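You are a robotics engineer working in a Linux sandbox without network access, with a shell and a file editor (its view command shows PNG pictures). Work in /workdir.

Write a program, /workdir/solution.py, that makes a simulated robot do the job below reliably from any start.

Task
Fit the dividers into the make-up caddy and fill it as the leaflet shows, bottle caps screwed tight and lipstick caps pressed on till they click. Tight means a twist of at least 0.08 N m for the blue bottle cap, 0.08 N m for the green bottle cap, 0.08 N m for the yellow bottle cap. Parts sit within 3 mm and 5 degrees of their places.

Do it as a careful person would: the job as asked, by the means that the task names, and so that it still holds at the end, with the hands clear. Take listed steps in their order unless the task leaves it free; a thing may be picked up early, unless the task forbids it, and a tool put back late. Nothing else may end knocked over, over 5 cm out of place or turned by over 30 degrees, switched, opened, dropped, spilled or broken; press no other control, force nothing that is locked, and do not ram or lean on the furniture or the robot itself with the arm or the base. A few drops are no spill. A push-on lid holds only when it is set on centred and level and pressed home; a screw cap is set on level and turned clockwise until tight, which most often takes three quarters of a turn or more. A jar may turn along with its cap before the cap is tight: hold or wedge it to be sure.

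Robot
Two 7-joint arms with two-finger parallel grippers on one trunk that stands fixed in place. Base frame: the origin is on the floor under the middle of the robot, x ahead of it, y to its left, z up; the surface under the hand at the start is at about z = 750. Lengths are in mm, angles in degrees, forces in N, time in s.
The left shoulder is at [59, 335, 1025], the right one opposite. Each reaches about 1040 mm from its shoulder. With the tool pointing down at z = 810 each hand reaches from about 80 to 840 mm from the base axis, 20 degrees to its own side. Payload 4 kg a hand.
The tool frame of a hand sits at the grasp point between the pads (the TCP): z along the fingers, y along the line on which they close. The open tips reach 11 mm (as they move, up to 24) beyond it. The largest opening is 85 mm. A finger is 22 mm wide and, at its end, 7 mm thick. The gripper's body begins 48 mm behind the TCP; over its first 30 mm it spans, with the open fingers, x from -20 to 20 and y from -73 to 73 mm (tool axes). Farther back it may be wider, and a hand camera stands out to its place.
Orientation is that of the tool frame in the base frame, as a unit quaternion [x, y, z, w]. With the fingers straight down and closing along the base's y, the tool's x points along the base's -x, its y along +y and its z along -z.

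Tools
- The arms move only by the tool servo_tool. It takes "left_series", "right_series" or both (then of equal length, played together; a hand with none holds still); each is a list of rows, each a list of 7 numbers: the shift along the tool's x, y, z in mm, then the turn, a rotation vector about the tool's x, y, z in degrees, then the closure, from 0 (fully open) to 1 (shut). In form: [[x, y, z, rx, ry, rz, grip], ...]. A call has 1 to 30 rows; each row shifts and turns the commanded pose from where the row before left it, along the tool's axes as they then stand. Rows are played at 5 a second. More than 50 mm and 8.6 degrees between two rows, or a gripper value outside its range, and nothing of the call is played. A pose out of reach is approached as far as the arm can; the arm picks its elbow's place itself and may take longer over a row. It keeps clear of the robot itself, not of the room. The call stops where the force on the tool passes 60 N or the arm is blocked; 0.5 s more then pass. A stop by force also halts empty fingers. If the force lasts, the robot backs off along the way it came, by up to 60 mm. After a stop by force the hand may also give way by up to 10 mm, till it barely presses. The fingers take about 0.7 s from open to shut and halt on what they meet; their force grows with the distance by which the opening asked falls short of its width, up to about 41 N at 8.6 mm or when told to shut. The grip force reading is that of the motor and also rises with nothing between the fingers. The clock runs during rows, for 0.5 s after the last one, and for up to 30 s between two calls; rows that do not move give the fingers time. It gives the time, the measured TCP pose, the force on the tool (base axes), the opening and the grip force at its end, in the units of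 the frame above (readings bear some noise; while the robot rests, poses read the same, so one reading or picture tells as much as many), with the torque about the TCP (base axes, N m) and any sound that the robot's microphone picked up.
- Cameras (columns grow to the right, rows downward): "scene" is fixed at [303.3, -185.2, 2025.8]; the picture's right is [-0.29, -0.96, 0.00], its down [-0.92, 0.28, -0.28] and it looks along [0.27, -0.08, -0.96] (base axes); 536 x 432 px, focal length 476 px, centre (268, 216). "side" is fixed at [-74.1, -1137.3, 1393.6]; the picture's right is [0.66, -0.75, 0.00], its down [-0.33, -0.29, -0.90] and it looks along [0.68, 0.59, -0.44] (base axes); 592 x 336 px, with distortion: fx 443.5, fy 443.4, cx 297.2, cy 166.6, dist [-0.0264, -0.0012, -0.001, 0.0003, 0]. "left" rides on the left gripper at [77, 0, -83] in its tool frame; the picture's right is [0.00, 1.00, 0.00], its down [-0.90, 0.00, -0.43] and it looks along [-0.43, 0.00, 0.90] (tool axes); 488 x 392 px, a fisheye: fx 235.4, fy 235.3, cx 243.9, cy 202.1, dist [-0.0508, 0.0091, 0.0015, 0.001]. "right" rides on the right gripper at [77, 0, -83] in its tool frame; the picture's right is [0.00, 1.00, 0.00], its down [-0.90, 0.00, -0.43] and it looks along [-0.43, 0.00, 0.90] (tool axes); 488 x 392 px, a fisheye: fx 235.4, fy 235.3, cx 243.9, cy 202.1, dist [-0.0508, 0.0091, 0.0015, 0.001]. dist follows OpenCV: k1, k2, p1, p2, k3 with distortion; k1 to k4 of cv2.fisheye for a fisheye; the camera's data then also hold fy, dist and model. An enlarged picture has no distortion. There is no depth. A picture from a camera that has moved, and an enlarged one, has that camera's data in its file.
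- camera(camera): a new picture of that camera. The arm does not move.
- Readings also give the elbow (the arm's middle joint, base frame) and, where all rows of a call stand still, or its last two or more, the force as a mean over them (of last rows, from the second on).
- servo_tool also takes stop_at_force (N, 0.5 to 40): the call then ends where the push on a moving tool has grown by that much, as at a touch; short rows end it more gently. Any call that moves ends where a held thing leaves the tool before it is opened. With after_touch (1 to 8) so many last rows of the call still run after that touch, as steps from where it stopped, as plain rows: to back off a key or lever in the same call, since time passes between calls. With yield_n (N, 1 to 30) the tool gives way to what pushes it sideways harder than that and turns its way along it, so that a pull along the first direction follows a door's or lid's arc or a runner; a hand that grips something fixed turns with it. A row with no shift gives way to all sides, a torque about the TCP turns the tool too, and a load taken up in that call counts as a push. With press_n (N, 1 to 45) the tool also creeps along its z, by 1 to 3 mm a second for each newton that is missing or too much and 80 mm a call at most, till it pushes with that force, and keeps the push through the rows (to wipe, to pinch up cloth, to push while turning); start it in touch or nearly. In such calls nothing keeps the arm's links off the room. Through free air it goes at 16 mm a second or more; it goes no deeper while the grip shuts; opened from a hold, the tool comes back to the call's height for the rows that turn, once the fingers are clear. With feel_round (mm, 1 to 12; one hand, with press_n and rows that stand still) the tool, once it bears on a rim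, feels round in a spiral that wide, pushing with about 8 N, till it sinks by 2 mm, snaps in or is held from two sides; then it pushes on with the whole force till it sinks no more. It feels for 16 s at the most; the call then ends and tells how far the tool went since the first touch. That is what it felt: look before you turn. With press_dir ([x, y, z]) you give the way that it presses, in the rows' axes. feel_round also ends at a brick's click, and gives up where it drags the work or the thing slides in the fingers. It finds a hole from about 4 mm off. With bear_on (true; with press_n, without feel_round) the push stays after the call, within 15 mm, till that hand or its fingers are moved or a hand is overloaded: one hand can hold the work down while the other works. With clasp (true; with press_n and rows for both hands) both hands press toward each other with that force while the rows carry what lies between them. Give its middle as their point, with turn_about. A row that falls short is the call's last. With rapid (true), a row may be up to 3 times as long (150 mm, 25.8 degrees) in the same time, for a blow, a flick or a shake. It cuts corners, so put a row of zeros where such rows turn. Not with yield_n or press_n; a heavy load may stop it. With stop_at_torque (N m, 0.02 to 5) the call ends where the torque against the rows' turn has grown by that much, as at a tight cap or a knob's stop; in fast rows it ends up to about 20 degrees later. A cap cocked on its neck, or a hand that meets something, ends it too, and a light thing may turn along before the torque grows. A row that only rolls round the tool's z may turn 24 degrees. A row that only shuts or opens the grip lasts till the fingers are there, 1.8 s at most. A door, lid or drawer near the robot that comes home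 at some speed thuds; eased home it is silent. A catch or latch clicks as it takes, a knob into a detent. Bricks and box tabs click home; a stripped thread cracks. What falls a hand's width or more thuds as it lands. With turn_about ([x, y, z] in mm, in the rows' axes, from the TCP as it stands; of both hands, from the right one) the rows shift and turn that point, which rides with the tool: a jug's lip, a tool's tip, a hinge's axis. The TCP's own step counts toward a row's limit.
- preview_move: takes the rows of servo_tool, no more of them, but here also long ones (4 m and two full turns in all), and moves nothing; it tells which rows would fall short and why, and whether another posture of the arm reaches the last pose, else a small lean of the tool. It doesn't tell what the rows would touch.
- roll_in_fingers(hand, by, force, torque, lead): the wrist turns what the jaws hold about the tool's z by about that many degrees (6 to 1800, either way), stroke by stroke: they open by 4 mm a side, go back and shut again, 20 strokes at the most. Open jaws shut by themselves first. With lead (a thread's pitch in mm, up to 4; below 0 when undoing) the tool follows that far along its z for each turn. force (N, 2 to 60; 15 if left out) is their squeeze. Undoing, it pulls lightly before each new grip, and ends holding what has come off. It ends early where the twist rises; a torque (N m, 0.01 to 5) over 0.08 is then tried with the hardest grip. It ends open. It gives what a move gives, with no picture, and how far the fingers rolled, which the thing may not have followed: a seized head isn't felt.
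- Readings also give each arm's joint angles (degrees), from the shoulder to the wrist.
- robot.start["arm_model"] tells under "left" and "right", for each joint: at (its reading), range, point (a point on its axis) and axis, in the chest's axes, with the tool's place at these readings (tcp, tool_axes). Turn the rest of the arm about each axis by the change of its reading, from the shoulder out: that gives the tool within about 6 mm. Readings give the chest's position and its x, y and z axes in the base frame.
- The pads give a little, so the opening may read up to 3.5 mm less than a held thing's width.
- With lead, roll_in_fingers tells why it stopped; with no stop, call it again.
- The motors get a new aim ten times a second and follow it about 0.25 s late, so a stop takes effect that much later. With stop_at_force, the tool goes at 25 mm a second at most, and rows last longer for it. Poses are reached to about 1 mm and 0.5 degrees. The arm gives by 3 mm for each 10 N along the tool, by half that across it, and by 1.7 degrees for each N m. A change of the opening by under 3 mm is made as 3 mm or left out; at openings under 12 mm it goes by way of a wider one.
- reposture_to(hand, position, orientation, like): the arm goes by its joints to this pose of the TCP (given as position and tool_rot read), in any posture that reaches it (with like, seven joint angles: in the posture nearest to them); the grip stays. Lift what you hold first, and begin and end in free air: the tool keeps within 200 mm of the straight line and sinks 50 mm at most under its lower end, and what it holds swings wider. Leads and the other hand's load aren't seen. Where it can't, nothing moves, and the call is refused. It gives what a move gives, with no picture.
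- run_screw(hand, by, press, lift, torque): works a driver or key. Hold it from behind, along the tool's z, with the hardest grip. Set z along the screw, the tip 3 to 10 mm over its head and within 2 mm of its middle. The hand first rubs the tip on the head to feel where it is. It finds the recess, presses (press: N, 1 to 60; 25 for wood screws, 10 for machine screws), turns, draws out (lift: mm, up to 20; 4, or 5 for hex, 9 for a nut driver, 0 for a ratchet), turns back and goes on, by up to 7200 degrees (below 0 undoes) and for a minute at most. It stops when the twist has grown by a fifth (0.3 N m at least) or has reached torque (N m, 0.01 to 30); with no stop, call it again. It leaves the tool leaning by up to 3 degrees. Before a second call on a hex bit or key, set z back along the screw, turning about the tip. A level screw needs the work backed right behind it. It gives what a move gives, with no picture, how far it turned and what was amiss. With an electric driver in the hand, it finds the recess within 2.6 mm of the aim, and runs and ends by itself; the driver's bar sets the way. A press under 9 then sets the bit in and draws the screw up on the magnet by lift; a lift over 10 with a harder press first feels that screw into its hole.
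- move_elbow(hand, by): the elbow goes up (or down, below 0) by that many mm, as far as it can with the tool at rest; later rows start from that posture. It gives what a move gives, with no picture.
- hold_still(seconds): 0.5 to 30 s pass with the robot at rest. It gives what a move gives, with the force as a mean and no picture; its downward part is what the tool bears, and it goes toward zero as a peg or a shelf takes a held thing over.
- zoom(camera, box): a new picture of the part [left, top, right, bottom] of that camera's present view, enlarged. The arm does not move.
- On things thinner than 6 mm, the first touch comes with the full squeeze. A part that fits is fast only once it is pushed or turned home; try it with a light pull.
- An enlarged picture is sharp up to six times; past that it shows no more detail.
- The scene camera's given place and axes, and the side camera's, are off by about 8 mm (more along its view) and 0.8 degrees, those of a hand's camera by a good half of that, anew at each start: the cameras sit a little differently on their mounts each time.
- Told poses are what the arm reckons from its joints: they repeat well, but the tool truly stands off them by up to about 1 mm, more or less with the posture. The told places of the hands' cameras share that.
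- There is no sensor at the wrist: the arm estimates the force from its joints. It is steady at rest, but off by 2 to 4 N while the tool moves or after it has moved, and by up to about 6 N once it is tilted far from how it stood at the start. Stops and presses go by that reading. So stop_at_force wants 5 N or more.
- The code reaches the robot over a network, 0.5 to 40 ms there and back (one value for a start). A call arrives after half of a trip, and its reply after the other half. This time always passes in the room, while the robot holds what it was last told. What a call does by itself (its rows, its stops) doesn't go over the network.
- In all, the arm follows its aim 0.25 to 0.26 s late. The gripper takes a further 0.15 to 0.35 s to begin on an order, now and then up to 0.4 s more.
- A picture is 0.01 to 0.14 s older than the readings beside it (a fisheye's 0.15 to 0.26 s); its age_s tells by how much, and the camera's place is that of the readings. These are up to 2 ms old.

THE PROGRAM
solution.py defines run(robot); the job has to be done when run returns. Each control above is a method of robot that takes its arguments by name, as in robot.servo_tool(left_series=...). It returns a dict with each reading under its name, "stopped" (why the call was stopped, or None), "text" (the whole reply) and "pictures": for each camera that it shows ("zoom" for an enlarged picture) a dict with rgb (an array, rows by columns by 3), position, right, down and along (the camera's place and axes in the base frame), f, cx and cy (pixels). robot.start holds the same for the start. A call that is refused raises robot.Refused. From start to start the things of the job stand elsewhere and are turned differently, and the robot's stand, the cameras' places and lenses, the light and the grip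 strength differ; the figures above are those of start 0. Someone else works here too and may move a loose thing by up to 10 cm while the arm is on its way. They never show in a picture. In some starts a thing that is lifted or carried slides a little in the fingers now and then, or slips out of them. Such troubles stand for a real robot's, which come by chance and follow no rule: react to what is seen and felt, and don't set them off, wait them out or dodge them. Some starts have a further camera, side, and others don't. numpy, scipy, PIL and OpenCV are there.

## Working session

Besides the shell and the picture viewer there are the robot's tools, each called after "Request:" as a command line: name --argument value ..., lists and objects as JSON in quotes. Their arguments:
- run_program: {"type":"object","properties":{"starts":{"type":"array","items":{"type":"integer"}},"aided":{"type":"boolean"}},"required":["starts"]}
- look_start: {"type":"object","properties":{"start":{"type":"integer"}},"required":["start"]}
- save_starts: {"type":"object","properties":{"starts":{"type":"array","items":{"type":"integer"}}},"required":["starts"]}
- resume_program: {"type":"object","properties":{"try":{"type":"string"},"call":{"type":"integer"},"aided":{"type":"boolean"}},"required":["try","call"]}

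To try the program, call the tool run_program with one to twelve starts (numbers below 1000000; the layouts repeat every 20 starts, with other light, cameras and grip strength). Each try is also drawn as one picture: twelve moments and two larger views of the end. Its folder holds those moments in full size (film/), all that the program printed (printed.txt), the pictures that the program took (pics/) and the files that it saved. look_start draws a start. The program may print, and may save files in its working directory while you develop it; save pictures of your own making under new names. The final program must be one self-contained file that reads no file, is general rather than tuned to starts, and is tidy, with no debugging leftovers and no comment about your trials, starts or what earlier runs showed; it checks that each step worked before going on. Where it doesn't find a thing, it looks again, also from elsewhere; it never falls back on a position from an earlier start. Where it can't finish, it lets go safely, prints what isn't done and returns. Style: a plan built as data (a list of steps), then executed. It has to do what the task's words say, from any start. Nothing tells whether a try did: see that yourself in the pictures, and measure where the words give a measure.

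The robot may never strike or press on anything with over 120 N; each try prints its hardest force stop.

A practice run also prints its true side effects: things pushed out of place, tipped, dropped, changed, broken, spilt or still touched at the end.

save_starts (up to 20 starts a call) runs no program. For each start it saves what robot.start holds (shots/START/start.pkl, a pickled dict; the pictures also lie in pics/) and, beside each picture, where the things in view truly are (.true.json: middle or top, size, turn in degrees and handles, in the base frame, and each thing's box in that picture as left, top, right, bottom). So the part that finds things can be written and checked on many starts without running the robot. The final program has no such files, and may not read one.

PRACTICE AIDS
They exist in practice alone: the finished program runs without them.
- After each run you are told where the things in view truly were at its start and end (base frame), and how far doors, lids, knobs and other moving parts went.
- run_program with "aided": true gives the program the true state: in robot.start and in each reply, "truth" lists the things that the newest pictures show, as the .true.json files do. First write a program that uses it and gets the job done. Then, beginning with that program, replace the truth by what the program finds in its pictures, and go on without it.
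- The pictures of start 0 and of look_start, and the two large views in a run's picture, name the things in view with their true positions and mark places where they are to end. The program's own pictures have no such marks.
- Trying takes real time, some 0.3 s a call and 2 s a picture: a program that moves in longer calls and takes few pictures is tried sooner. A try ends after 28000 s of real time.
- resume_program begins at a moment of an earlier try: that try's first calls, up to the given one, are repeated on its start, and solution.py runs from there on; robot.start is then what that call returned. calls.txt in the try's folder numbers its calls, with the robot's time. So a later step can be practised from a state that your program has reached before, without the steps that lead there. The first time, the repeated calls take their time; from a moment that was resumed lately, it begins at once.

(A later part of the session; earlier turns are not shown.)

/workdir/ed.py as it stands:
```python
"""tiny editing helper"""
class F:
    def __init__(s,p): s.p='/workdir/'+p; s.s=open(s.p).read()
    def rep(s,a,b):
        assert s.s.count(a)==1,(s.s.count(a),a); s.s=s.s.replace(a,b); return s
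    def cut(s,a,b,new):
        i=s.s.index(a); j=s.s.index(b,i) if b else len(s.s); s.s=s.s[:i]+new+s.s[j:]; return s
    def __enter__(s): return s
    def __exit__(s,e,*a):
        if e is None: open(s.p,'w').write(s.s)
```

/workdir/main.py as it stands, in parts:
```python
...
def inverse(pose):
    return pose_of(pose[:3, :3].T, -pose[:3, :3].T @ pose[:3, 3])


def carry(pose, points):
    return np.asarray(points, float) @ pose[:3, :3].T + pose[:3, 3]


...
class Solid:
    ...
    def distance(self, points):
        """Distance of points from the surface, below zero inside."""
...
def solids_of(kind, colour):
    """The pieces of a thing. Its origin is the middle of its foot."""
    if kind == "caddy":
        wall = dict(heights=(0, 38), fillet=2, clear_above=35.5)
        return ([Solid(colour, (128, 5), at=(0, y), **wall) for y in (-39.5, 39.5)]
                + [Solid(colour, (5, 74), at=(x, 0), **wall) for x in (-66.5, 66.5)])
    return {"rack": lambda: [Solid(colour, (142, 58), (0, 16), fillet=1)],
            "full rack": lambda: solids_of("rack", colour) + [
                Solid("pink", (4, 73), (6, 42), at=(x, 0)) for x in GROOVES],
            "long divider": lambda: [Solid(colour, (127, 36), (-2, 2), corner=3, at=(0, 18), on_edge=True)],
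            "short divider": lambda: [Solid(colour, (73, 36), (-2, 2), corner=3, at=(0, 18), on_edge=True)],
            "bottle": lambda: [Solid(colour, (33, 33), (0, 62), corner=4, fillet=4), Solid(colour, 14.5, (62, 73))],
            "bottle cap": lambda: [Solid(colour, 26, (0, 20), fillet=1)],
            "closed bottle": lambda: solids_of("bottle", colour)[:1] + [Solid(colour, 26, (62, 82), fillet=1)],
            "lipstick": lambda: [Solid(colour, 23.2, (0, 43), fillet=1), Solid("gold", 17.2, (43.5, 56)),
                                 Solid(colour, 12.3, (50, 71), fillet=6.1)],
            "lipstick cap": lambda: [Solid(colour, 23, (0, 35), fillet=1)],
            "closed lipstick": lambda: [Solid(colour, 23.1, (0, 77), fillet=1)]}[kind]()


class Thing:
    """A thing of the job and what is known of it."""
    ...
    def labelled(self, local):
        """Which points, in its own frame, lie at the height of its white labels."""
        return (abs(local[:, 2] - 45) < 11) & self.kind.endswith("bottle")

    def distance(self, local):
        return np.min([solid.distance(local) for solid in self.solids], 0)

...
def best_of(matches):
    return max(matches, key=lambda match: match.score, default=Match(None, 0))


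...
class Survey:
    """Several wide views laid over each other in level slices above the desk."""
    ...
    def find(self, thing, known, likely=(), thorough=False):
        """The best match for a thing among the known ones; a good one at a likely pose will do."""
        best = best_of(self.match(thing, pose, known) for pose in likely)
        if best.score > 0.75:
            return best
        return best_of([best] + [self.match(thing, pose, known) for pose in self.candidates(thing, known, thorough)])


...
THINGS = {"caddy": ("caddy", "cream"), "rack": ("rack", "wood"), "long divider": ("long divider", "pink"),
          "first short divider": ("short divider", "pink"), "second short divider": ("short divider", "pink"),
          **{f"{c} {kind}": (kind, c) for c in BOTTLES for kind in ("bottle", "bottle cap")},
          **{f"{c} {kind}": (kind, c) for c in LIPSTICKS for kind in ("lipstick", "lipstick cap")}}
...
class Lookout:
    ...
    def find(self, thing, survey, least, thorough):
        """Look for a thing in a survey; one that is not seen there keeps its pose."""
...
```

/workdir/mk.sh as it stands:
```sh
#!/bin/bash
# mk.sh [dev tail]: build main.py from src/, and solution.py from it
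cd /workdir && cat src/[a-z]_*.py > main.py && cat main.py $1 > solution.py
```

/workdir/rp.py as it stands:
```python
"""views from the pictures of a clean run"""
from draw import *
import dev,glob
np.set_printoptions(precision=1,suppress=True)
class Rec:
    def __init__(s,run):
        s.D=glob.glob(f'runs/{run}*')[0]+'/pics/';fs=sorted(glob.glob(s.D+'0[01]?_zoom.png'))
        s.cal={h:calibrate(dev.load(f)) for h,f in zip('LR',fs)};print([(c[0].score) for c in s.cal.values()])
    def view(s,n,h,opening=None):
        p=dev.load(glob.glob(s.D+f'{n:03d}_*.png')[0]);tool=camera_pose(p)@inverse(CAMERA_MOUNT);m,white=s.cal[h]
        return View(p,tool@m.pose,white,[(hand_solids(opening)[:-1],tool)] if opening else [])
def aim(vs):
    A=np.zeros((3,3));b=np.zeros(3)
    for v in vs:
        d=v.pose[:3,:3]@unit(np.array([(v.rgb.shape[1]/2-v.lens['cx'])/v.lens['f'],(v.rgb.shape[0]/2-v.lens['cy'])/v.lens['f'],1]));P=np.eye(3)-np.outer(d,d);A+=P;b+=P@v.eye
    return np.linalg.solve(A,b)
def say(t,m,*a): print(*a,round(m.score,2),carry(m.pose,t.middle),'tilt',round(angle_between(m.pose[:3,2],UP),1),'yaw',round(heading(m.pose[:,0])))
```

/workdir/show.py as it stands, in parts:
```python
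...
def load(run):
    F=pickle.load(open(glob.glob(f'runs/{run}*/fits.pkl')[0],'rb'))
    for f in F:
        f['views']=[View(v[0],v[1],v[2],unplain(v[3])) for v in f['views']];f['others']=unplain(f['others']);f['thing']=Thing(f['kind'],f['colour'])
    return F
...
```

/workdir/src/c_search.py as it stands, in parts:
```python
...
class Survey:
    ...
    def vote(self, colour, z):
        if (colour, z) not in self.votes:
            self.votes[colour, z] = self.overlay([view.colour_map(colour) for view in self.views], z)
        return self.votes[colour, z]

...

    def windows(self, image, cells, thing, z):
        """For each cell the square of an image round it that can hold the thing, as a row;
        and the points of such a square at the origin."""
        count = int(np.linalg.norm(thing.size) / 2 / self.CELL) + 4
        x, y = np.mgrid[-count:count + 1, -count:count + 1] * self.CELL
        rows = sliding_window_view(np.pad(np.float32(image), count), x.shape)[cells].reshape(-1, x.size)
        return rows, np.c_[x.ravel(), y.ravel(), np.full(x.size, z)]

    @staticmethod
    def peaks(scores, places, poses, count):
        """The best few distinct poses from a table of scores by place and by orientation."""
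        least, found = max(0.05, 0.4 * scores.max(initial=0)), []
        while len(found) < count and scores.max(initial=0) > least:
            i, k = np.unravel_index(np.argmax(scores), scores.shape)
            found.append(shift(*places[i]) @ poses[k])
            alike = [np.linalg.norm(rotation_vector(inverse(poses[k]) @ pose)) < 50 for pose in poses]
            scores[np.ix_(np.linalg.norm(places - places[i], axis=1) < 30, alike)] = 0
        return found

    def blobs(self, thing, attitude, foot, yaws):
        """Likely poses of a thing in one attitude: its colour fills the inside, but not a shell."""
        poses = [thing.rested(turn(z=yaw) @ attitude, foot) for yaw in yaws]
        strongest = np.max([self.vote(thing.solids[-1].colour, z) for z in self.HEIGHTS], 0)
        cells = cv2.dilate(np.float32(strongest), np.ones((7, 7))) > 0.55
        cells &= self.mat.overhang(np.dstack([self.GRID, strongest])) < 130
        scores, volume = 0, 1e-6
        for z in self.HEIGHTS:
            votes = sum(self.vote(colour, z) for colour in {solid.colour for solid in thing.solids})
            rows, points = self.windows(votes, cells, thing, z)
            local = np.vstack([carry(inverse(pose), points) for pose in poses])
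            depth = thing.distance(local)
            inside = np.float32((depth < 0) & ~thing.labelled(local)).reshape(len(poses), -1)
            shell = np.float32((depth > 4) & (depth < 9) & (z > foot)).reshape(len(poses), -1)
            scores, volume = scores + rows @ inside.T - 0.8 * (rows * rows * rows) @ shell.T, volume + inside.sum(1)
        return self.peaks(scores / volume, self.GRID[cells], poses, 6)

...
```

```bash
cd /workdir; python3 - <<'E'
import pickle,glob
s=pickle.load(open(sorted(glob.glob('shots/*/start.pkl'))[0],'rb'))
m=s['arm_model']['left']
for k,v in m.items(): print(k,v)
E
cat tail.py | head -150
```

```text
at [-10.7, 29.24, -46.91, 76.54, 21.05, 83.05, 145.09]
range [[-175.0, 175.0], [-126.0, 126.0], [-175.0, 175.0], [2.0, 145.0], [-175.0, 175.0], [-117.0, 117.0], [-175.0, 175.0]]
point [[60.0, 330.0, -128.4], [59.0, 335.3, 0.0], [158.8, 360.6, 183.6], [256.6, 374.7, 369.4], [422.9, 251.0, 346.4], [509.0, 190.6, 333.5], [508.8, 190.5, 166.1]]
axis [[0.0, 0.0, -1.0], [-0.1857, 0.9826, 0.0], [0.48, 0.0907, 0.8726], [0.4993, 0.7896, -0.3567], [0.8133, -0.5691, -0.1214], [0.5733, 0.8193, -0.0003], [-0.0005, 0.0, -1.0]]
slides [False, False, False, False, False, False, False]
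tcp [508.7, 190.5, 24.0]
tool_axes [[-1.0, 0.0013, 0.0005], [0.0013, 1.0, 0.0], [-0.0005, 0.0, -1.0]]


# ==== development logging
import pickle, time, traceback
np.set_printoptions(precision=1, suppress=True, linewidth=200)
LOG, FITS, JOBS, TRUTH, NCALL = [], [], [], {}, [0]
def log(*a): LOG.append(f"[{NCALL[0]}] " + " ".join(str(round(float(x), 2)) if isinstance(x, (float, np.floating)) else str(x) for x in a))
def tname(t): return {'caddy':'cream make-up caddy','bottle':t.colour+' lotion bottle','closed bottle':t.colour+' lotion bottle','closed lipstick':t.colour+' lipstick','long divider':'long pink divider','short divider':'short pink divider'}.get(t.kind,str(t))
def trolley(o, h):
    if not JOBS or not JOBS[0].mat: return ''
    p = pose_of(Rotation.from_quat(o[h + '_tool_rot']).as_matrix(), o[h + '_position'])
    pts = np.vstack([np.linspace(carry(p, (0, 0, -309)), o[h + '_elbow'], 12), carry(p, [(0, 0, -80)])])
    d = lambda q: np.hypot((420 - (l := carry(inverse(JOBS[0].mat.pose), q))[:, 1]).clip(0), (-45 - l[:, 0]).clip(0)).min()
    g = min(d(pts) - 46, d(carry(p, Arm.EXTREMES)))
    return f'TROLLEY {g:.0f}' if g < 25 else ''
class Spy:
    def __init__(s, r): s.r, s.start, s.Refused = r, r.start, r.Refused
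    def __getattr__(s, name):
        def call(**kw):
            o = getattr(s.r, name)(**kw); NCALL[0] += 1
            if 'truth' in o: TRUTH['now'] = o['truth'] + [x for x in TRUTH.get('now', []) if x['name'] not in {y['name'] for y in o['truth']}]
            if name in ('servo_tool', 'roll_in_fingers', 'reposture_to'):
                h = kw.get('hand') or [k for k in kw if k.endswith('series')][0][:-7]
                opt = {k: v for k, v in kw.items() if not k.endswith('series')}
                extra = [l for l in o['text'].split('\n') if not l.startswith(('left_', 'right_', 'time', 'chest')) and 'joints allow' not in l]
                extra = [l.replace('; the commanded pose now lies on the row\'s line, as far along as the tool got', '').replace('the force on the tool changed by as much as was asked', 'touch') for l in extra]
                log('  ', h[0], len(kw.get(h + '_series', [])), opt or '', 't', o['time'], np.array(o[h + '_position']), 'F', np.array(o[h + '_ft_force']), 'Mz', o[h + '_moment'][2], 'w', o[h + '_grip_width'], o[h + '_grasp_force'], 'j7', o[h + '_joint angles'][6], 'E', np.round(o[h + '_elbow']), trolley(o, h), ' | '.join(extra)[:260])
            return o
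        return call
_fit = fit
def fit(g, views, others=(), reaches=(6, 3, 1.5, 1), **kw):
    out = m = _fit(g, views, others, reaches, **kw)
    if not views[0].wide and g.thing.kind != 'fingers':
        t = g.thing; c = carry(m.pose, {'closed bottle': (0, 0, 36.5), 'closed lipstick': (0, 0, 35.5)}.get(t.kind, t.middle)); d = inverse(g.frame) @ m.pose @ inverse(g.pose) @ g.frame
        tt = [x for x in TRUTH.get('now', []) if x['name'] == tname(t)]
        x = min(tt, key=lambda x: np.linalg.norm(c - x['centre'])) if tt else None
        log('fit', len(FITS), t, 'views', len(views), 'score', m.score, 'moved', d[:3, 3], rotation_vector(d), 'at', c, *(('err', c - x['centre'], 'yaw', wrap(heading(m.pose[:, 0]) - x['yaw'], 90) if 'cap' not in t.kind and 'lip' not in t.kind else '', 'tilt', angle_between(m.pose[:3, 2], UP), x['tilt']) if x else ()))
        FITS.append(dict(kind=t.kind, colour=t.colour, guess=g[1:], pose=m.pose, score=m.score, views=[keepv(v) for v in views], others=list(others), reaches=reaches, truth=x))
    return out
VIEWS, FINDS, MARKS = {}, [], []
keepv = lambda v: VIEWS.setdefault(id(v), (v, (dict(v.lens), v.pose, v.white, v.hands)))[1]
def truth_of(t, c):
    tt = [x for x in TRUTH.get('now', []) if x['name'] == tname(t)]
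    return min(tt, key=lambda x: np.linalg.norm(c - x['centre'])) if tt else None
_find = Survey.find
def sfind(s, thing, known, likely=(), thorough=False):
    m = _find(s, thing, known, likely, thorough)
    if thorough or m.score < 0.5:
        c = carry(m.pose, thing.middle) if m.pose is not None else np.zeros(3); x = truth_of(thing, c)
        log('found', len(FINDS), thing, 'score', m.score, 'at', c, 'tilt', m.pose is not None and angle_between(m.pose[:3, 2], UP), 'true', x and (x['centre'], x['tilt']))
        FINDS.append(dict(views=[keepv(v) for v in s.views], mat=s.mat.__dict__, kind=thing.kind, colour=thing.colour, likely=likely, refuted=list(thing.refuted), pose=m.pose, score=m.score, truth=x,
                          known=[(o.kind, o.colour, o.pose, o.base is thing and o.place) for o in known]))
    return m
Survey.find = sfind
_rwr = right_way_round
def right_way_round(thing, views, others):
    p = _rwr(thing, views, others); x = truth_of(thing, thing.centre)
    poses = [thing.pose] + [thing.pose @ turn(z=180)] * (thing.kind in ("caddy", "short divider"))
    poses += [pose @ thing.flipped() for pose in poses if thing.kind != "caddy"]
    log('marks', len(MARKS), thing, [round(float(mark_contrast(thing, q, views, others)), 3) for q in poses], 'tilt', p is not None and angle_between(p[:3, 2], UP), 'true', x and x['tilt'])
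    MARKS.append(dict(kind=thing.kind, colour=thing.colour, pose=thing.pose, views=[keepv(v) for v in views], others=list(others), truth=x, score=0))
    return p
_vi = View.__init__
def vi(s, picture, pose, white, hands=()): _vi(s, picture, pose, white, hands); s.white = white
View.__init__ = vi
def trace(cls, name):
    f = getattr(cls, name)
    if name == 'tighten':
        def h(*a): o = f(*a); log('twist', o); return o
        return setattr(cls, name, staticmethod(h))
    def g(s, *a, **k):
        log(name, *[x for x in a if isinstance(x, (Thing, str))], 'cpu', round(time.process_time()))
        o = f(s, *a, **k)
        if name == 'plan': log('  plan ->', o and (o.arm.name, 'lean', round(angle_between((a[0].pose @ o.grasp)[:3, 2], -UP)), 'twist', round(o.arm.twist(a[0].pose @ o.grasp)), round(o.arm.twist(o.goal @ o.grasp))))
        return o
    setattr(cls, name, g)
for n in TRACE if 'TRACE' in dir() else 'calibrate_cameras find_all find_again plan take put_down bring_near orient examine nudge inspect tighten hand_over'.split(): trace(Job, n)
_run = run
_ji = Job.__init__
RESTORE = []
def ji(s, robot):
    _ji(s, robot); JOBS.append(s)
    if RESTORE: restore(s, RESTORE[0]); s.done |= {'the cameras', 'the desk'}
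Job.__init__ = ji
def tr(*keys): log('truth', [(t['name'][:4] + t['name'][-4:], t['centre'], t['yaw'], t['tilt']) for t in TRUTH['now'] if any(k in t['name'] for k in keys)])
def plain(o):
    if isinstance(o, Solid): return dict(o.__dict__)
    if isinstance(o, (list, tuple)): return [plain(x) for x in o]
    return o
CKPT = {}
def snapshot(job):
    name = {id(t): n for n, t in job.things.items()}
    return pickle.dumps(dict(call=NCALL[0], start=START[0], done=job.done,
        things={n: {k: (name.get(id(v)) if k == 'base' else v) for k, v in t.__dict__.items() if k not in ('solids', 'skin')} for n, t in job.things.items()},
        arms=[{k: (name.get(id(v)) if k == 'held' else v) for k, v in a.__dict__.items() if k in ('mount', 'white', 'closure', 'held', 'hold', 'width', 'loose', 'aim')} for a in job.arms],
        out=[a.name for a in job.out], mat=job.mat.__dict__))
def restore(job, d):
    job.things = {n: job.things[n] for n in d['things']}
    for n, t in d['things'].items():
        job.things[n].__dict__.update(t); job.things[n].become(t['kind']); job.things[n].base = job.things.get(t['base'])
    for a, x in zip(job.arms, d['arms']): a.__dict__.update(x); a.held = job.things.get(x['held'])
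    job.out = {a for a in job.arms if a.name in d['out']}
    job.done = d['done'] if 'done' in d else {s.part for s in PLAN[:[s.part for s in PLAN].index(RESUME[0])]}
    job.mat = Mat.__new__(Mat); job.mat.__dict__.update(d['mat'])
    for a in job.arms: a.mat = job.mat
START = []
_perform, _recover = Job.perform, Job.recover
def perform(s, step):
    key = step.part
    while key in CKPT: key += '+'
    if s.mat: CKPT[key] = snapshot(s)
    log('STEP', key)
    if step.part == globals().get('UNTIL'): raise SystemExit
    try: _perform(s, step)
    except Exception as f: log('FAULT', f); raise
Job.perform = perform
def recover(s, *a):
    try: _recover(s, *a)
    except Exception as f: log('FAULT in recover', f); raise
Job.recover = recover
def run(robot):
    global PLAN
    spy = Spy(robot)
    if 'RESUME' in globals():
        import base64, zlib
        d = pickle.loads(zlib.decompress(base64.b64decode(RESUME[1]))); NCALL[0] = d['call']
        spy.start = {**robot.start, **d['start']}
        RESTORE.append(d)
    st = spy.start
    START.append({'chest axes': st['chest axes'], 'chest position': st['chest position'], 'arm_model': st['arm_model'],
                  'pictures': {h: {**st['pictures'][h], 'rgb': np.zeros(st['pictures'][h]['rgb'].shape[:2] + (0,))} for h in ('left', 'right')}})
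    if 'ONLY' in globals(): PLAN = [s for s in PLAN if s.part in ONLY + ['the cameras', 'the desk']]
    try: _run(spy)
    except SystemExit: pass
    except Exception: print(traceback.format_exc()[-700:]); log(traceback.format_exc())
    finally:
        if JOBS and JOBS[0].mat: CKPT['end'] = snapshot(JOBS[0])
        open('log.txt', 'w').write('\n'.join(LOG))
        for f in FITS + MARKS + FINDS: f['others'] = plain(f.get('others', [])); f['views'] = [(v[0], v[1], v[2], plain(v[3])) for v in f['views']]
        pickle.dump(FITS, open('fits.pkl', 'wb'))
        pickle.dump(MARKS, open('marks.pkl', 'wb')); pickle.dump(FINDS, open('finds.pkl', 'wb'))
        pickle.dump(CKPT, open('ckpt.pkl', 'wb'))
```

```bash
cd /workdir; cat > solution.py <<'E'
import numpy as np
from scipy.spatial.transform import Rotation as R
def run(robot):
    def show(tag, o):
        print(tag, o["time"], o["left_position"], o["left_joint angles"], o["left_elbow"], [l for l in o["text"].split("\n") if not l.startswith(("left_", "right_", "time", "chest"))])
    o = robot.servo_tool(left_series=[[0, 0, -30, 0, 0, 0, 0.4]] * 5); show("up", o)
    def down(yaw, lean=0): return (R.from_euler("z", yaw, degrees=True) * R.from_euler("y", 180 + lean, degrees=True)).as_quat().tolist()
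    like = [4, 10, 0, 120, 0, 50, -50]
    for pos, q in (([370, 340, 930], down(130)), ([370, 340, 1050], down(130)), ([450, 200, 1100], down(130)), ([550, 200, 1100], down(180)), ([600, 200, 1100], down(180, -40))):
        try:
            o = robot.reposture_to(hand="left", position=pos, orientation=q, like=like); show(str(pos), o)
        except robot.Refused as e:
            print(pos, "refused", e)
E
```

```text
(no output)
```

Request:
resume_program --try "037_start127" --call 127

```text
start 127: the program ran to its end; ended at 245 s after 6 calls; force stops 0; side effects: none; picture: runs/041_start127/film.png
truly, at the start (base frame, mm): cream make-up caddy middle [613.0, 119.0, 775.0], turned -80.0 degrees; long pink divider middle [758.0, 319.0, 780.0], turned -90.0 degrees; short pink divider middle [758.0, 271.0, 780.0], turned -90.0 degrees; short pink divider middle [758.0, 223.0, 780.0], turned -90.0 degrees; red lipstick middle [833.0, 84.0, 791.0], turned -136.0 degrees; orange lipstick middle [590.0, -41.0, 791.0], turned 157.0 degrees; purple lipstick middle [651.0, 246.0, 791.0], turned -100.0 degrees; blue lotion bottle middle [870.0, -310.0, 789.0], turned 53.0 degrees; green lotion bottle middle [557.0, -164.0, 792.0], turned -73.0 degrees; yellow lotion bottle middle [723.0, -240.0, 792.0], turned 49.0 degrees; red lipstick cap middle [635.0, -209.0, 773.0], turned 104.0 degrees; orange lipstick cap middle [700.0, -100.0, 773.0], turned -134.0 degrees; purple lipstick cap middle [567.0, -228.0, 773.0], turned -133.0 degrees; blue bottle cap middle [751.0, 100.0, 766.0], turned -57.0 degrees; green bottle cap middle [646.0, -103.0, 766.0], turned 99.0 degrees; yellow bottle cap middle [835.0, -201.0, 766.0], turned -63.0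 degrees
truly, at the end (base frame, mm): cream make-up caddy middle [366.0, 0.0, 769.0], turned -90.0 degrees; long pink divider middle [359.0, 172.0, 752.0], turned -174.0 degrees; short pink divider middle [758.0, 271.0, 780.0], turned -90.0 degrees; short pink divider middle [758.0, 223.0, 780.0], turned -90.0 degrees; red lipstick middle [833.0, 84.0, 791.0], turned -136.0 degrees; orange lipstick middle [590.0, -41.0, 791.0], turned 157.0 degrees; purple lipstick middle [651.0, 246.0, 791.0], turned -100.0 degrees; blue lotion bottle middle [870.0, -310.0, 789.0], turned 53.0 degrees; green lotion bottle middle [557.0, -164.0, 792.0], turned -73.0 degrees; yellow lotion bottle middle [723.0, -240.0, 792.0], turned 49.0 degrees; red lipstick cap middle [635.0, -209.0, 773.0], turned 104.0 degrees; orange lipstick cap middle [700.0, -100.0, 773.0], turned -134.0 degrees; purple lipstick cap middle [567.0, -228.0, 773.0], turned -133.0 degrees; blue bottle cap middle [751.0, 100.0, 766.0], turned -57.0 degrees; green bottle cap middle [646.0, -103.0, 766.0], turned 99.0 degrees; yellow bottle cap middle [835.0, -201.0, 766.0], turned -63.0 degrees
up 222.7 [356.8, 226.1, 918.9] [63.0, 79.2, 129.3, 122.1, 122.7, -117.5, -175.8] [262.1, -32.0, 1098.9] ['left hand out of reach, approached as far as the arm can: row 5 (row 5: joint 6, 7 at its end (1 is at the shoulder); short by 30.0 mm and 0.0 degrees)', "left joints allow a turn about the tool's z of: [360.0, 0.0]"]
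[370, 340, 930] 236.0 [370.5, 339.7, 930.1] [-55.9, 23.1, -69.8, 118.9, 26.5, 55.6, 21.8] [141.1, 466.9, 1414.1] []
[370, 340, 1050] 237.7 [370.3, 340.1, 1049.7] [-72.9, 12.0, -82.2, 103.3, 12.3, 75.2, 37.5] [73.0, 411.0, 1438.0] []
[450, 200, 1100] 240.7 [449.9, 199.5, 1100.1] [-20.7, 22.4, -59.0, 79.6, 19.0, 88.5, 13.1] [201.8, 393.0, 1416.1] []
[550, 200, 1100] 244.8 [549.5, 199.9, 1099.7] [24.6, 27.4, 18.5, 61.4, -8.7, 92.4, -8.1] [239.9, 253.9, 1397.0] []
[600, 200, 1100] refused it found no way there; nothing moved
```

```bash
cd /workdir; ls runs/041_start127/film; python3 - <<'E'
import re,glob,numpy as np
# elbow statistics over earlier dev logs
for f in sorted(glob.glob('runs/0[23]*/log.txt')):
    E=[]
    for l in open(f):
        m=re.search(r'^\[(\d+)\]\s+([lr]) .*j7 (\S+) E \[\s*(\S+?)\s+(\S+?)\s+(\S+?)\s*\]',l)
        if m: E.append((int(m[1]),1 if m[2]=='l' else -1,float(m[3]),float(m[4]),float(m[5]),float(m[6])))
    if not E: continue
    E=np.array(E); y=E[:,4]*E[:,1]
    print(f.split('/')[1],len(E),'elbow y',y.min(),y.max(),'z',E[:,5].min(),'j7',abs(E[:,2]).max())
E
```

```text
00_220s.png
01_220s.png
02_220s.png
03_236s.png
04_236s.png
05_236s.png
06_236s.png
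07_236s.png
08_236s.png
09_245s.png
10_245s.png
11_245s.png
026_start5 264 elbow y 40.0 684.0 z 1137.0 j7 112.2
026_start6 242 elbow y 88.0 598.0 z 1146.0 j7 114.1
027_start5 234 elbow y 96.0 568.0 z 1201.0 j7 118.9
028_start2 625 elbow y 27.0 570.0 z 1082.0 j7 135.6
028_start3 820 elbow y -1.0 463.0 z 1178.0 j7 136.0
028_start4 601 elbow y 65.0 541.0 z 1163.0 j7 139.8
029_start10 611 elbow y 6.0 523.0 z 1185.0 j7 138.7
029_start11 567 elbow y -24.0 718.0 z 1035.0 j7 137.2
029_start15 624 elbow y 45.0 730.0 z 915.0 j7 153.3
029_start7 686 elbow y -4.0 721.0 z 1015.0 j7 139.2
030_start12 623 elbow y -17.0 715.0 z 1047.0 j7 153.6
030_start13 558 elbow y 43.0 714.0 z 1044.0 j7 141.4
030_start19 686 elbow y 22.0 666.0 z 974.0 j7 137.5
030_start31 501 elbow y -0.0 455.0 z 1200.0 j7 135.9
030_start35 646 elbow y 3.0 731.0 z 966.0 j7 155.5
031_start14 608 elbow y 91.0 492.0 z 1134.0 j7 138.2
031_start16 552 elbow y 90.0 587.0 z 1158.0 j7 142.1
031_start18 781 elbow y 96.0 671.0 z 1176.0 j7 142.4
031_start31 595 elbow y 25.0 690.0 z 1099.0 j7 143.2
031_start9 596 elbow y 85.0 469.0 z 1171.0 j7 143.4
032_start20 289 elbow y -11.0 690.0 z 1123.0 j7 153.5
032_start23 1012 elbow y 23.0 718.0 z 1032.0 j7 156.7
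032_start26 875 elbow y 53.0 731.0 z 936.0 j7 145.1
033_start20 1098 elbow y 43.0 711.0 z 983.0 j7 141.2
034_start23 112 elbow y 121.0 696.0 z 1105.0 j7 110.4
035_start40 575 elbow y 81.0 546.0 z 1130.0 j7 138.6
035_start41 622 elbow y 24.0 504.0 z 1150.0 j7 138.4
035_start43 536 elbow y 23.0 467.0 z 1184.0 j7 135.8
035_start45 560 elbow y 30.0 564.0 z 1184.0 j7 132.7
035_start46 681 elbow y 86.0 524.0 z 1146.0 j7 138.3
035_start48 542 elbow y 61.0 540.0 z 1136.0 j7 137.6
038_start127 50 elbow y 178.0 423.0 z 1189.0 j7 117.1
```

View /workdir/runs/041_start127/film.png

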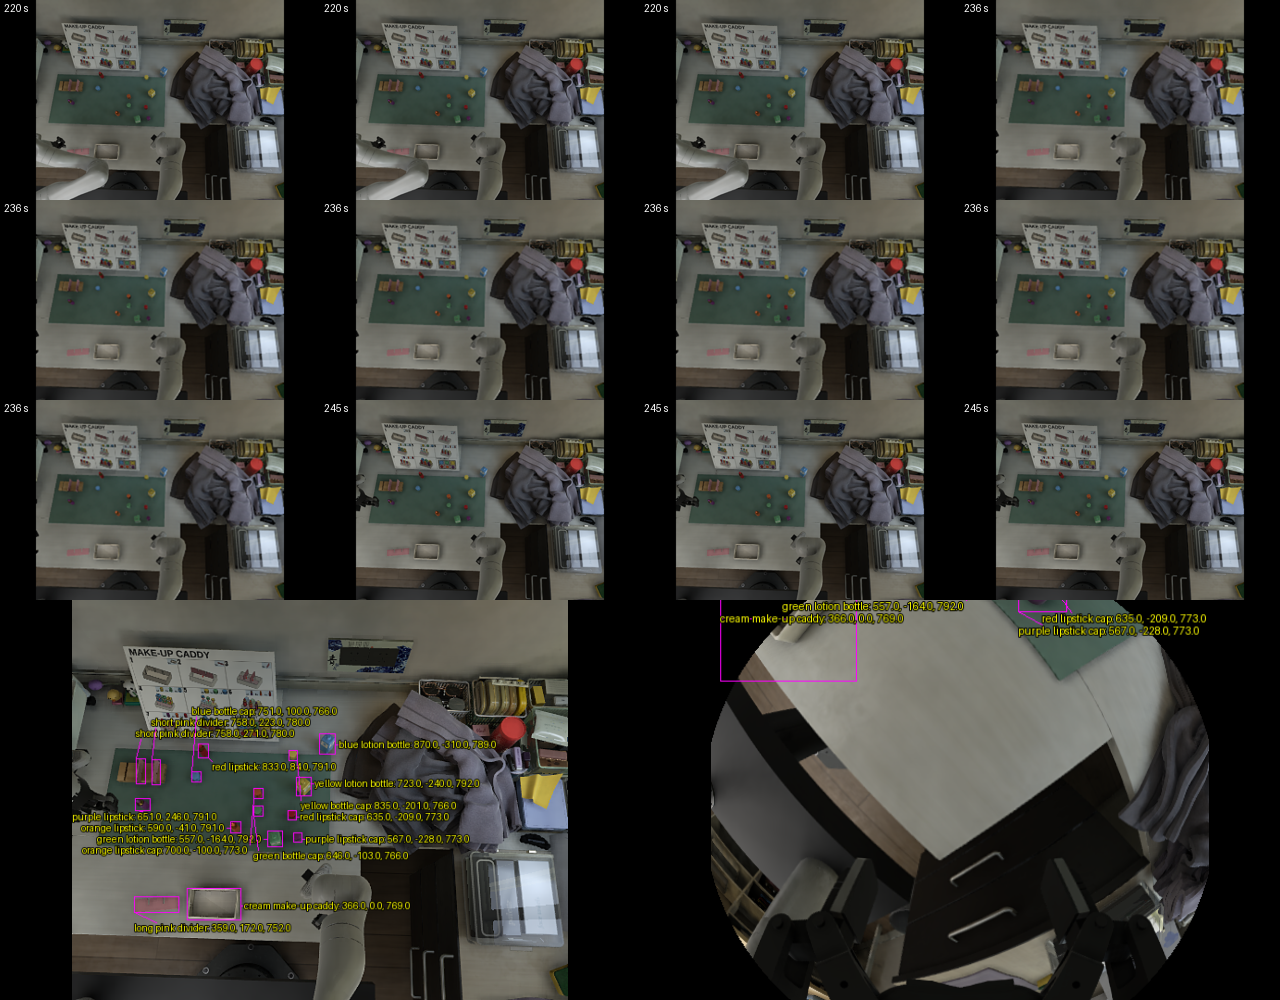

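```bash
cd /workdir; ./mk.sh; cat > mem.py <<'E'
from rp import *
import sys,time,resource,tracemalloc
rss=lambda: resource.getrusage(resource.RUSAGE_SELF).ru_maxrss//1024
print('start',rss())
r=Rec(sys.argv[1]); print('cal',rss())
fs=sorted(glob.glob(r.D+'0[1-4]?_left.png')+glob.glob(r.D+'0[1-4]?_right.png'))[:8]
views=[r.view(int(f.split('/')[-1][:3]),'L' if 'left' in f else 'R',85) for f in fs]
print('views',len(views),rss())
t=time.process_time()
s=Survey(views); print('mat',rss())
known=[]
for n,w in THINGS.items():
    th=Thing(*w); m=best_of(s.find(sh,known,(),len(sys.argv)>2 and n==sys.argv[2]) for sh in [th]+[Thing("full rack","wood")]*(th.kind=='rack'))
    th.pose=m.pose; known.append(th)
    print(n,round(m.score,2),th.centre,rss(),round(time.process_time()-t,1))
E
head -12 draw.py; python3 mem.py 037_start101
```

```text
from main import *
from dev import sheet
def overlay(view,things,poses=None,scale=1,gain=150,others=(),crop=None):
    im=np.clip(view.rgb*gain,0,255).astype(np.uint8)
    im=cv2.resize(im,None,fx=scale,fy=scale,interpolation=cv2.INTER_CUBIC)
    poses=poses or [t.pose for t in things]
    placed=[t.body(p) for t,p in zip(things,poses)]+list(others)
    for t,p in zip(things,poses):
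        for s in t.solids:
            P,N=visible_outline(view,s,p,placed)
            if len(P)<3: continue
            g=view.edges(P,N,1,s.colour,t.labelled(carry(inverse(p),P)));ok=abs(g)<.4+.6*view.grain(P)
start 82
[np.float64(1.0), np.float64(0.9921875)]
cal 92
views 8 111
mat 145
caddy 0.96 [597.4  22.6 775.6] 213 4.1
rack 0.71 [690.3 268.6 763.2] 692 13.0
long divider 0.79 [689.6 316.9 778.7] 692 16.0
first short divider 0.89 [690.4 220.6 780.5] 692 17.6
second short divider 0.88 [689.9 268.3 779.2] 692 19.0
blue bottle 0.81 [ 758.1 -125.8  792.5] 692 20.8
blue bottle cap 0.91 [507.3 -25.3 767.3] 692 21.5
green bottle 0.8 [ 502.4 -114.1  792.8] 692 23.2
green bottle cap 0.8 [497.5  32.3 765.9] 692 23.8
yellow bottle 0.85 [ 548.5 -228.3  793.3] 692 25.4
yellow bottle cap 0.93 [692.1 120.7 765.8] 692 25.9
red lipstick 0.67 [576.6 222.7 790.3] 692 27.6
red lipstick cap 0.84 [ 661.  -184.2  773.4] 692 28.1
orange lipstick 0.7 [751.5 355.8 788.4] 692 29.6
orange lipstick cap 0.73 [ 763.3 -183.9  772.5] 692 30.1
purple lipstick 0.69 [752.  126.5 790.3] 692 31.6
purple lipstick cap 0.68 [673.5  34.7 773.2] 692 32.1
```

```bash
cd /workdir; cat src/b_vision.py; python3 - <<'E'
import re,glob,numpy as np
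P=[]
for f in sorted(glob.glob('runs/03*/log.txt')):
    for l in open(f):
        m=re.search(r'^\[(\d+)\]\s+([lr]) .* t \S+ \[\s*(\S+?)\s+(\S+?)\s+(\S+?)\s*\] F.*j7 (\S+) E \[\s*(\S+?)\s+(\S+?)\s+(\S+?)\s*\]',l)
        if m:
            s=1 if m[2]=='l' else -1; p=np.array([float(m[i]) for i in (3,4,5)])
            if np.linalg.norm(p-(370,340*s,930))<5: P.append((float(m[6])*s,float(m[7]),float(m[8])*s,float(m[9])))
P=np.array(P); print(len(P)); print(np.percentile(P,[0,1,10,50,90,99,100],axis=0))
E
```

```text
# ------------------------------------------------------------------ pictures

# hue and saturation, with the desk taken as white
COLOURS = {"pink": (-9, 0.28), "wood": (30, 0.5), "red": (-2, 0.76), "gold": (39, 0.72),
           "purple": (299, 0.55), "green": (137, 0.35), "yellow": (49, 0.6), "cream": (35, 0.04),
           "mat": (158, 0.22), "blue": (212, 0.51), "orange": (18, 0.74)}
CAMERA_MOUNT = shift(77, 0, -83) @ turn(y=-25.5) @ turn(z=90)


def chroma(hue, saturation):
    """Colour as a point in a plane, where the warm-cool axis of the light counts for less."""
    angle = np.radians(hue - 35)
    return np.stack([0.6 * saturation * np.cos(angle), saturation * np.sin(angle)], -1)


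@functools.cache
def colour_table(colour, lenient):
    """From 0 to 1: how surely a pixel has that colour, by its shares of red and of green.
    The lenient table goes on falling away from the colour, so it also ranks tinted pixels."""
    red, green = (np.mgrid[:200, :200] + 0.5) / 200
    hsv = cv2.cvtColor(np.float32(np.dstack([red, green, (1 - red - green).clip(0)])), cv2.COLOR_RGB2HSV)
    seen = chroma(hsv[..., 0], hsv[..., 1])
    away = {name: np.linalg.norm(seen - chroma(*typical), axis=-1) for name, typical in COLOURS.items()}
    own = away.pop(colour)
    lead = np.min(list(away.values()), 0).clip(max=0.22) - own
    return np.float32(np.clip(0.5 + lead / 0.06, 0, 1) - lenient * own / 0.12)


def likeness(rgb, colour, lenient=False):
    red, green, blue = np.moveaxis(rgb, -1, 0)
    total = red + green + blue + 1e-4
    table, lit = colour_table(colour, lenient), np.clip(total / 0.12 - 1.5, 0, 1)
    return lit * table[np.int32(199.9 * red / total), np.int32(199.9 * green / total)] + (1 - lit) * table[66, 66]


def camera_pose(picture):
    axes = np.array([picture["right"], picture["down"], picture["along"]]).T
    return pose_of(Rotation.from_matrix(axes).as_matrix(), picture["position"])


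def pixels_of(lens, points):
    """Where points, given in a camera's frame, appear in its picture."""
    if lens.get("model") != "fisheye":
        flat = points[..., :2] / np.maximum(points[..., 2:], 1e-3)
    else:
        angle = np.arctan2(np.linalg.norm(points[..., :2], axis=-1), points[..., 2]).clip(max=1.5)
        bent = angle * (1 + sum(k * angle ** (2 * i + 2) for i, k in enumerate(lens["dist"])))
        flat = unit(points[..., :2]) * bent[..., None]
    return flat * [lens["f"], lens.get("fy", lens["f"])] + [lens["cx"], lens["cy"]]


class View:
    """A white-balanced picture, its camera's pose and the pieces of the robot that may be in it."""

    def __init__(self, picture, pose, white, hands=()):
        self.lens, self.pose, self.hands = picture, pose, list(hands)
        self.rgb = cv2.GaussianBlur(picture["rgb"].astype(np.float32) / np.float32(white), (0, 0), 0.6)
        self.eye, self.wide, self.maps = pose[:3, 3], picture.get("model") == "fisheye", {}

    def pixels(self, points):
        return pixels_of(self.lens, carry(inverse(self.pose), points))

    def sample(self, image, points):
        """Values of an image of this view at a two-dimensional array of points in the room."""
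        at = (self.pixels(points) - 0.5).clip(-9, 9999).astype(np.float32)
        return cv2.remap(image, at[..., 0], at[..., 1], cv2.INTER_LINEAR, borderMode=cv2.BORDER_REPLICATE)

    def colour_map(self, colour):
        if colour not in self.maps:
            self.maps[colour] = likeness(self.rgb, colour)
        return self.maps[colour]

    def shows(self, points, bodies=()):
        """Which points lie in the picture, with neither the robot nor these bodies in front."""
        at = self.pixels(points)
        seen = np.all((at > 4) & (at < np.array(self.rgb.shape[1::-1]) - 4), 1)
        if self.wide:
            seen &= np.linalg.norm(at - [self.lens["cx"], self.lens["cy"]], axis=1) < self.lens["f"]
        for solids, pose in self.hands + list(bodies):
            seen[seen] = ~blocked(solids, pose, self.eye, points[seen])
        return seen

    def grain(self, points):
        """The size of a pixel at these points."""
        return np.linalg.norm(points - self.eye, axis=-1) / self.lens["f"]

    def edges(self, points, normals, reach, colour, labelled):
        """How far out along each normal a piece of that colour ends; NaN where no edge is seen.
        Where the piece is labelled, a strong edge between any colours will do."""
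        step = 0.5 * self.grain(points).mean()
        margin = 4 if self.wide else 6
        count = max(int(reach / step), 4) + margin
        offsets = np.arange(-count, count + 1) * step
        lines = points[:, None] + offsets[:, None] * normals[:, None]
        beside = np.cross(normals, unit(points - self.eye))[:, None] * step * 2
        spread = (0,) if self.wide else (-1.5, 0, 1.5)
        rgb = np.mean([self.sample(self.rgb, lines + k * beside) for k in spread], 0)
        slope = gaussian_filter1d(rgb, 1.5, axis=1, order=1)[:, margin:-margin]
        smooth = gaussian_filter1d(rgb, 1.5, axis=1)
        if colour == "black":
            strength = slope.mean(2)
        elif colour == "cream":
            strength = -slope.mean(2) * (likeness(smooth, colour)[:, :-2 * margin] > 0.3)
        else:
            like = likeness(smooth, colour, lenient=not self.wide)
            ends = like[:, :-2 * margin] - like[:, 2 * margin:] > 0.4
            strength = np.linalg.norm(slope, axis=2) * np.maximum(ends, 0.25 * labelled[:, None])
        offsets = offsets[margin:-margin]
        best = np.argmax(strength * (1 - 0.5 * (offsets / offsets[-1]) ** 2), 1)
        inner = best.clip(1, len(offsets) - 2)
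        before, peak, after = (strength[np.arange(len(best)), inner + k] for k in (-1, 0, 1))
        fine = np.clip(0.5 * (before - after) / np.minimum(before - 2 * peak + after, -1e-9), -1, 1)
        return np.where((peak > 0.007) & (inner == best), offsets[inner] + fine * step, np.nan)


# ------------------------------------------------------------------ fitting outlines

# A thing, its expected pose, and how far (x, y, z in mm, then degrees) it may be off in a frame.
Guess = namedtuple("Guess", "thing pose frame spread")
Match = namedtuple("Match", "pose score")
SLIDING = (5, 5, 0.01, 0.01, 0.01, 8)
LOOSE = (6, 6, 4, 10, 10, 10)
SEATED = (1.5, 1.5, 0.01, 0.01, 0.01, 0.2)
HOLLOW = 0.18  # a cap's open end is darker in the middle by more than this share, its top by less


def resting(thing, pose=None, spread=SLIDING):
    pose = thing.pose if pose is None else pose
    return Guess(thing, pose, shift(*carry(pose, thing.middle)), spread)


def visible_outline(view, solid, pose, bodies):
    """The part of a piece's silhouette that stands out in a view, in the base frame."""
    points, normals = solid.outline(carry(inverse(pose), view.eye))
    points, normals = carry(pose, points), normals @ pose[:3, :3].T
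    bodies = [([other for other in solids if other is not solid], place) for solids, place in bodies]
    beside = points + normals * 0.8
    keep = view.shows(points, bodies) & view.shows(beside)
    for solids, place in bodies:
        keep &= ~blocked([other for other in solids if other.colour == solid.colour], place, view.eye, beside, 9)
    return points[keep], normals[keep]


def fit(guess, views, others=(), reaches=(6, 3, 1.5, 1)):
    """Move the guessed thing till its outline lies on the edges in all views.

    Each view's edges may be biased, and each but the first may be slightly out of place.
    The match's score is the share of the outline that an edge confirms."""
    thing, frame = guess.thing, guess.frame
    spread = np.concatenate([guess.spread] + [[0.5 if k else 0.01] * 3 + [0.3] for k in range(len(views))])
    state, pose = np.zeros(len(spread)), guess.pose
    for reach in (*reaches, reaches[-1]):
        rows, gaps, grains = [np.zeros((0, len(state)))], [[]], [[]]
        for at, view in zip(range(6, len(state), 4), views):
            bodies = [(solids, shift(*state[at:at + 3]) @ place) for solids, place in (thing.body(pose), *others)]
            for solid in thing.solids:
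                points, normals = visible_outline(view, solid, bodies[0][1], bodies)
                if len(points) < 3:
                    continue
                grain, labelled = view.grain(points), thing.labelled(carry(inverse(pose), points))
                row = np.zeros((len(points), len(state)))
                row[:, :3] = normals @ frame[:3, :3]
                row[:, 3:6] = np.radians(np.cross(points - carry(frame, state[:3]), normals)) @ frame[:3, :3]
                row[:, at:at + 3], row[:, at + 3] = normals, grain
                rows.append(row)
                grains.append(grain)
                gaps.append(view.edges(points, normals, reach, solid.colour, labelled) - state[at + 3] * grain)
        rows, gaps, grains = np.vstack(rows), np.concatenate(gaps), np.concatenate(grains)
        score = np.sum(abs(gaps) < 0.4 + 0.6 * grains) / max(len(gaps), 15 * len(views))
        found = np.isfinite(gaps)
        rows, gaps, noise = rows[found], gaps[found], np.maximum(0.7 * grains[found], reach / 4)
        change = np.zeros(len(state))
        for _ in range(5):
            weighted = rows.T / (noise ** 2 + (gaps - rows @ change) ** 2) / 2
            change = np.linalg.solve(weighted @ rows + np.diag(spread ** -2.0), weighted @ gaps - state / spread ** 2)
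        state += change
        pose = frame @ shift(*state[:3]) @ turn(*state[3:6]) @ inverse(frame) @ guess.pose
    return Match(pose, score)


def best_of(matches):
    return max(matches, key=lambda match: match.score, default=Match(None, 0))


def above_desk(thing, match):
    """That match, marked down by how far it sinks the thing into the desk."""
    return Match(match.pose, match.score - max(DESK_Z - 1.5 - thing.lowest(match.pose), 0) / 10)


def fit_glossy(guess, views, others):
    """The neighbours' reflections can lead a fit astray, so a poor one is begun again a little aside."""
    match = fit(guess, views, others)
    aside = [guess._replace(pose=shift(*1.5 * level(angle)) @ match.pose) for angle in range(0, 360, 60)]
    return best_of([match] + [fit(other, views, others, (1, 1, 1)) for other in aside if match.score < 0.85])


def calibrate(picture):
    """From a close-up of the open fingers over the desk: the camera's true pose in the tool
    frame with its score, and the desk's colour."""
    white = np.median(picture["rgb"][20:200, 150:340].reshape(-1, 3), 0)
    view = View(picture, CAMERA_MOUNT, white)
    coarse, fine = (Thing("fingers", "black", [FingerEdges(f)]) for f in (False, True))
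    spread, matches = (4, 4, 8, 0.6, 0.6, 0.6), []
    for depth in (0, -8, 8):
        start = CAMERA_MOUNT @ shift(z=depth) @ inverse(CAMERA_MOUNT)
        rough = fit(Guess(coarse, start, CAMERA_MOUNT, spread), [view], reaches=(11, 7, 4, 2, 1))
        matches.append(fit(Guess(fine, rough.pose, CAMERA_MOUNT, spread), [view], reaches=(0.8, 0.5, 0.3)))
    best = best_of(matches)
    return Match(inverse(best.pose) @ CAMERA_MOUNT, best.score), white


def mark_contrast(thing, pose, views, others):
    """How plainly the ribs, the slots or the hollow end of a thing show where they are in this pose."""
    across = np.linspace(-4.5, 4.5, 25)
    if thing.kind == "caddy":
        lines = [[(x, y - 7, z) for y in across] for x in (-62.5, 62.5) for z in (12, 18, 24, 30)]
    elif thing.kind == "short divider":
        lines = [[(x - 5, 0, z) for x in across] for z in (13.5, 15, 16.5)]
    elif thing.kind == "long divider":
        lines = [[(x + slot, 0, z) for x in across] for slot in (-22, 22) for z in (24, 28, 32)]
    else:
        lines = [np.outer(across * thing.size[0] / 10.5, level(angle)) for angle in range(0, 180, 20)]
        others = [*others, thing.body(pose)]
    points, seen = carry(pose, lines), []
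    for view in views:
        clear = view.shows(points.reshape(-1, 3), others).reshape(points.shape[:2]).all(1)
        light = np.log(view.sample(view.rgb, points).max(2) + 0.05)
        dip = np.linspace(light[:, 0], light[:, -1], len(across)).T - light
        seen += list((np.median(dip, 1) if "cap" in thing.kind else dip.std(1))[clear])
    return np.mean(seen) if seen else HOLLOW if "cap" in thing.kind else np.nan


def right_way_round(thing, views, others):
    """Of the poses that share a thing's outline, the one in which its marks show; None if unclear."""
    poses = [thing.pose] + [thing.pose @ turn(z=180)] * (thing.kind in ("caddy", "short divider"))
    poses += [pose @ thing.flipped() for pose in poses if thing.kind != "caddy"]
    contrasts = [mark_contrast(thing, pose, views, others) for pose in poses]
    ranked = np.sort([0.01] + contrasts)
    return poses[np.argmax(contrasts)] if ranked[-1] > 1.6 * ranked[-2] else None
428
[[ -65.3    123.     282.    1319.   ]
 [ -54.3    125.     317.81  1360.35 ]
 [ -49.7    126.     338.    1430.   ]
 [ -13.3    128.     361.    1439.   ]
 [  50.93   132.     416.3   1440.   ]
 [  55.311  176.19   556.11  1440.   ]
 [  59.7    203.     594.    1440.   ]]
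```

```bash
cd /workdir; rm -rf src_bak5; cp -r src src_bak5; python3 - <<'E'
from ed import F
with F('src/c_search.py') as f:
    f.cut('    def windows(self, image', '    @staticmethod\n    def peaks', '''    @staticmethod
    def sums(image, cells, masks):
        """A table, by cell and by square mask, of an image's sum under the mask laid round the cell."""
        windows = sliding_window_view(np.pad(np.float32(image), masks.shape[1] // 2), masks.shape[1:])
        batches = np.array_split(np.argwhere(cells), cells.sum() // 200 + 1)
        return np.vstack([np.tensordot(windows[tuple(batch.T)], masks, ((1, 2), (1, 2))) for batch in batches])

''')
    f.cut('        scores, volume = 0, 1e-6\n', '        return self.peaks(scores / volume', '''        count = int(np.linalg.norm(thing.size) / 2 / self.CELL) + 4
        x, y = np.mgrid[-count:count + 1, -count:count + 1] * self.CELL
        scores, volume = 0, 1e-6
        for z in self.HEIGHTS:
            votes = sum(self.vote(colour, z) for colour in {solid.colour for solid in thing.solids})
            points = np.c_[x.ravel(), y.ravel(), np.full(x.size, z)]
            local = np.vstack([carry(inverse(pose), points) for pose in poses])
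            depth = thing.distance(local)
            inside = np.float32((depth < 0) & ~thing.labelled(local)).reshape(-1, *x.shape)
            shell = np.float32((depth > 4) & (depth < 9) & (z > foot)).reshape(-1, *x.shape)
            scores += self.sums(votes, cells, inside) - 0.8 * self.sums(votes ** 3, cells, shell)
            volume += inside.sum((1, 2))
''')
E
./mk.sh; python3 mem.py 037_start101; python3 mem.py 037_start101 'long divider' | sed -n '6,8p;$p'
```

```text
start 82
[np.float64(1.0), np.float64(0.9921875)]
cal 92
views 8 111
mat 145
caddy 0.96 [597.4  22.6 775.6] 213 3.5
rack 0.71 [690.3 268.6 763.2] 249 9.2
long divider 0.79 [689.6 316.9 778.7] 249 10.6
first short divider 0.89 [690.4 220.6 780.5] 249 11.4
second short divider 0.88 [689.9 268.3 779.2] 249 12.3
blue bottle 0.81 [ 758.1 -125.8  792.5] 249 14.0
blue bottle cap 0.91 [507.3 -25.3 767.3] 249 14.7
green bottle 0.8 [ 502.4 -114.1  792.8] 249 16.4
green bottle cap 0.8 [497.5  32.3 765.9] 249 17.0
yellow bottle 0.85 [ 548.5 -228.3  793.3] 257 18.5
yellow bottle cap 0.93 [692.1 120.7 765.8] 257 19.0
red lipstick 0.67 [576.6 222.7 790.3] 273 20.6
red lipstick cap 0.84 [ 661.  -184.2  773.4] 273 21.2
orange lipstick 0.7 [751.5 355.8 788.4] 282 22.8
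orange lipstick cap 0.73 [ 763.3 -183.9  772.5] 282 23.3
purple lipstick 0.69 [752.  126.5 790.3] 291 24.8
purple lipstick cap 0.68 [673.5  34.7 773.2] 291 25.4
caddy 0.96 [597.4  22.6 775.6] 213 4.0
rack 0.71 [690.3 268.6 763.2] 248 10.1
long divider 0.79 [689.6 316.9 778.6] 248 25.8
purple lipstick cap 0.68 [673.5  34.7 773.2] 290 40.7
```

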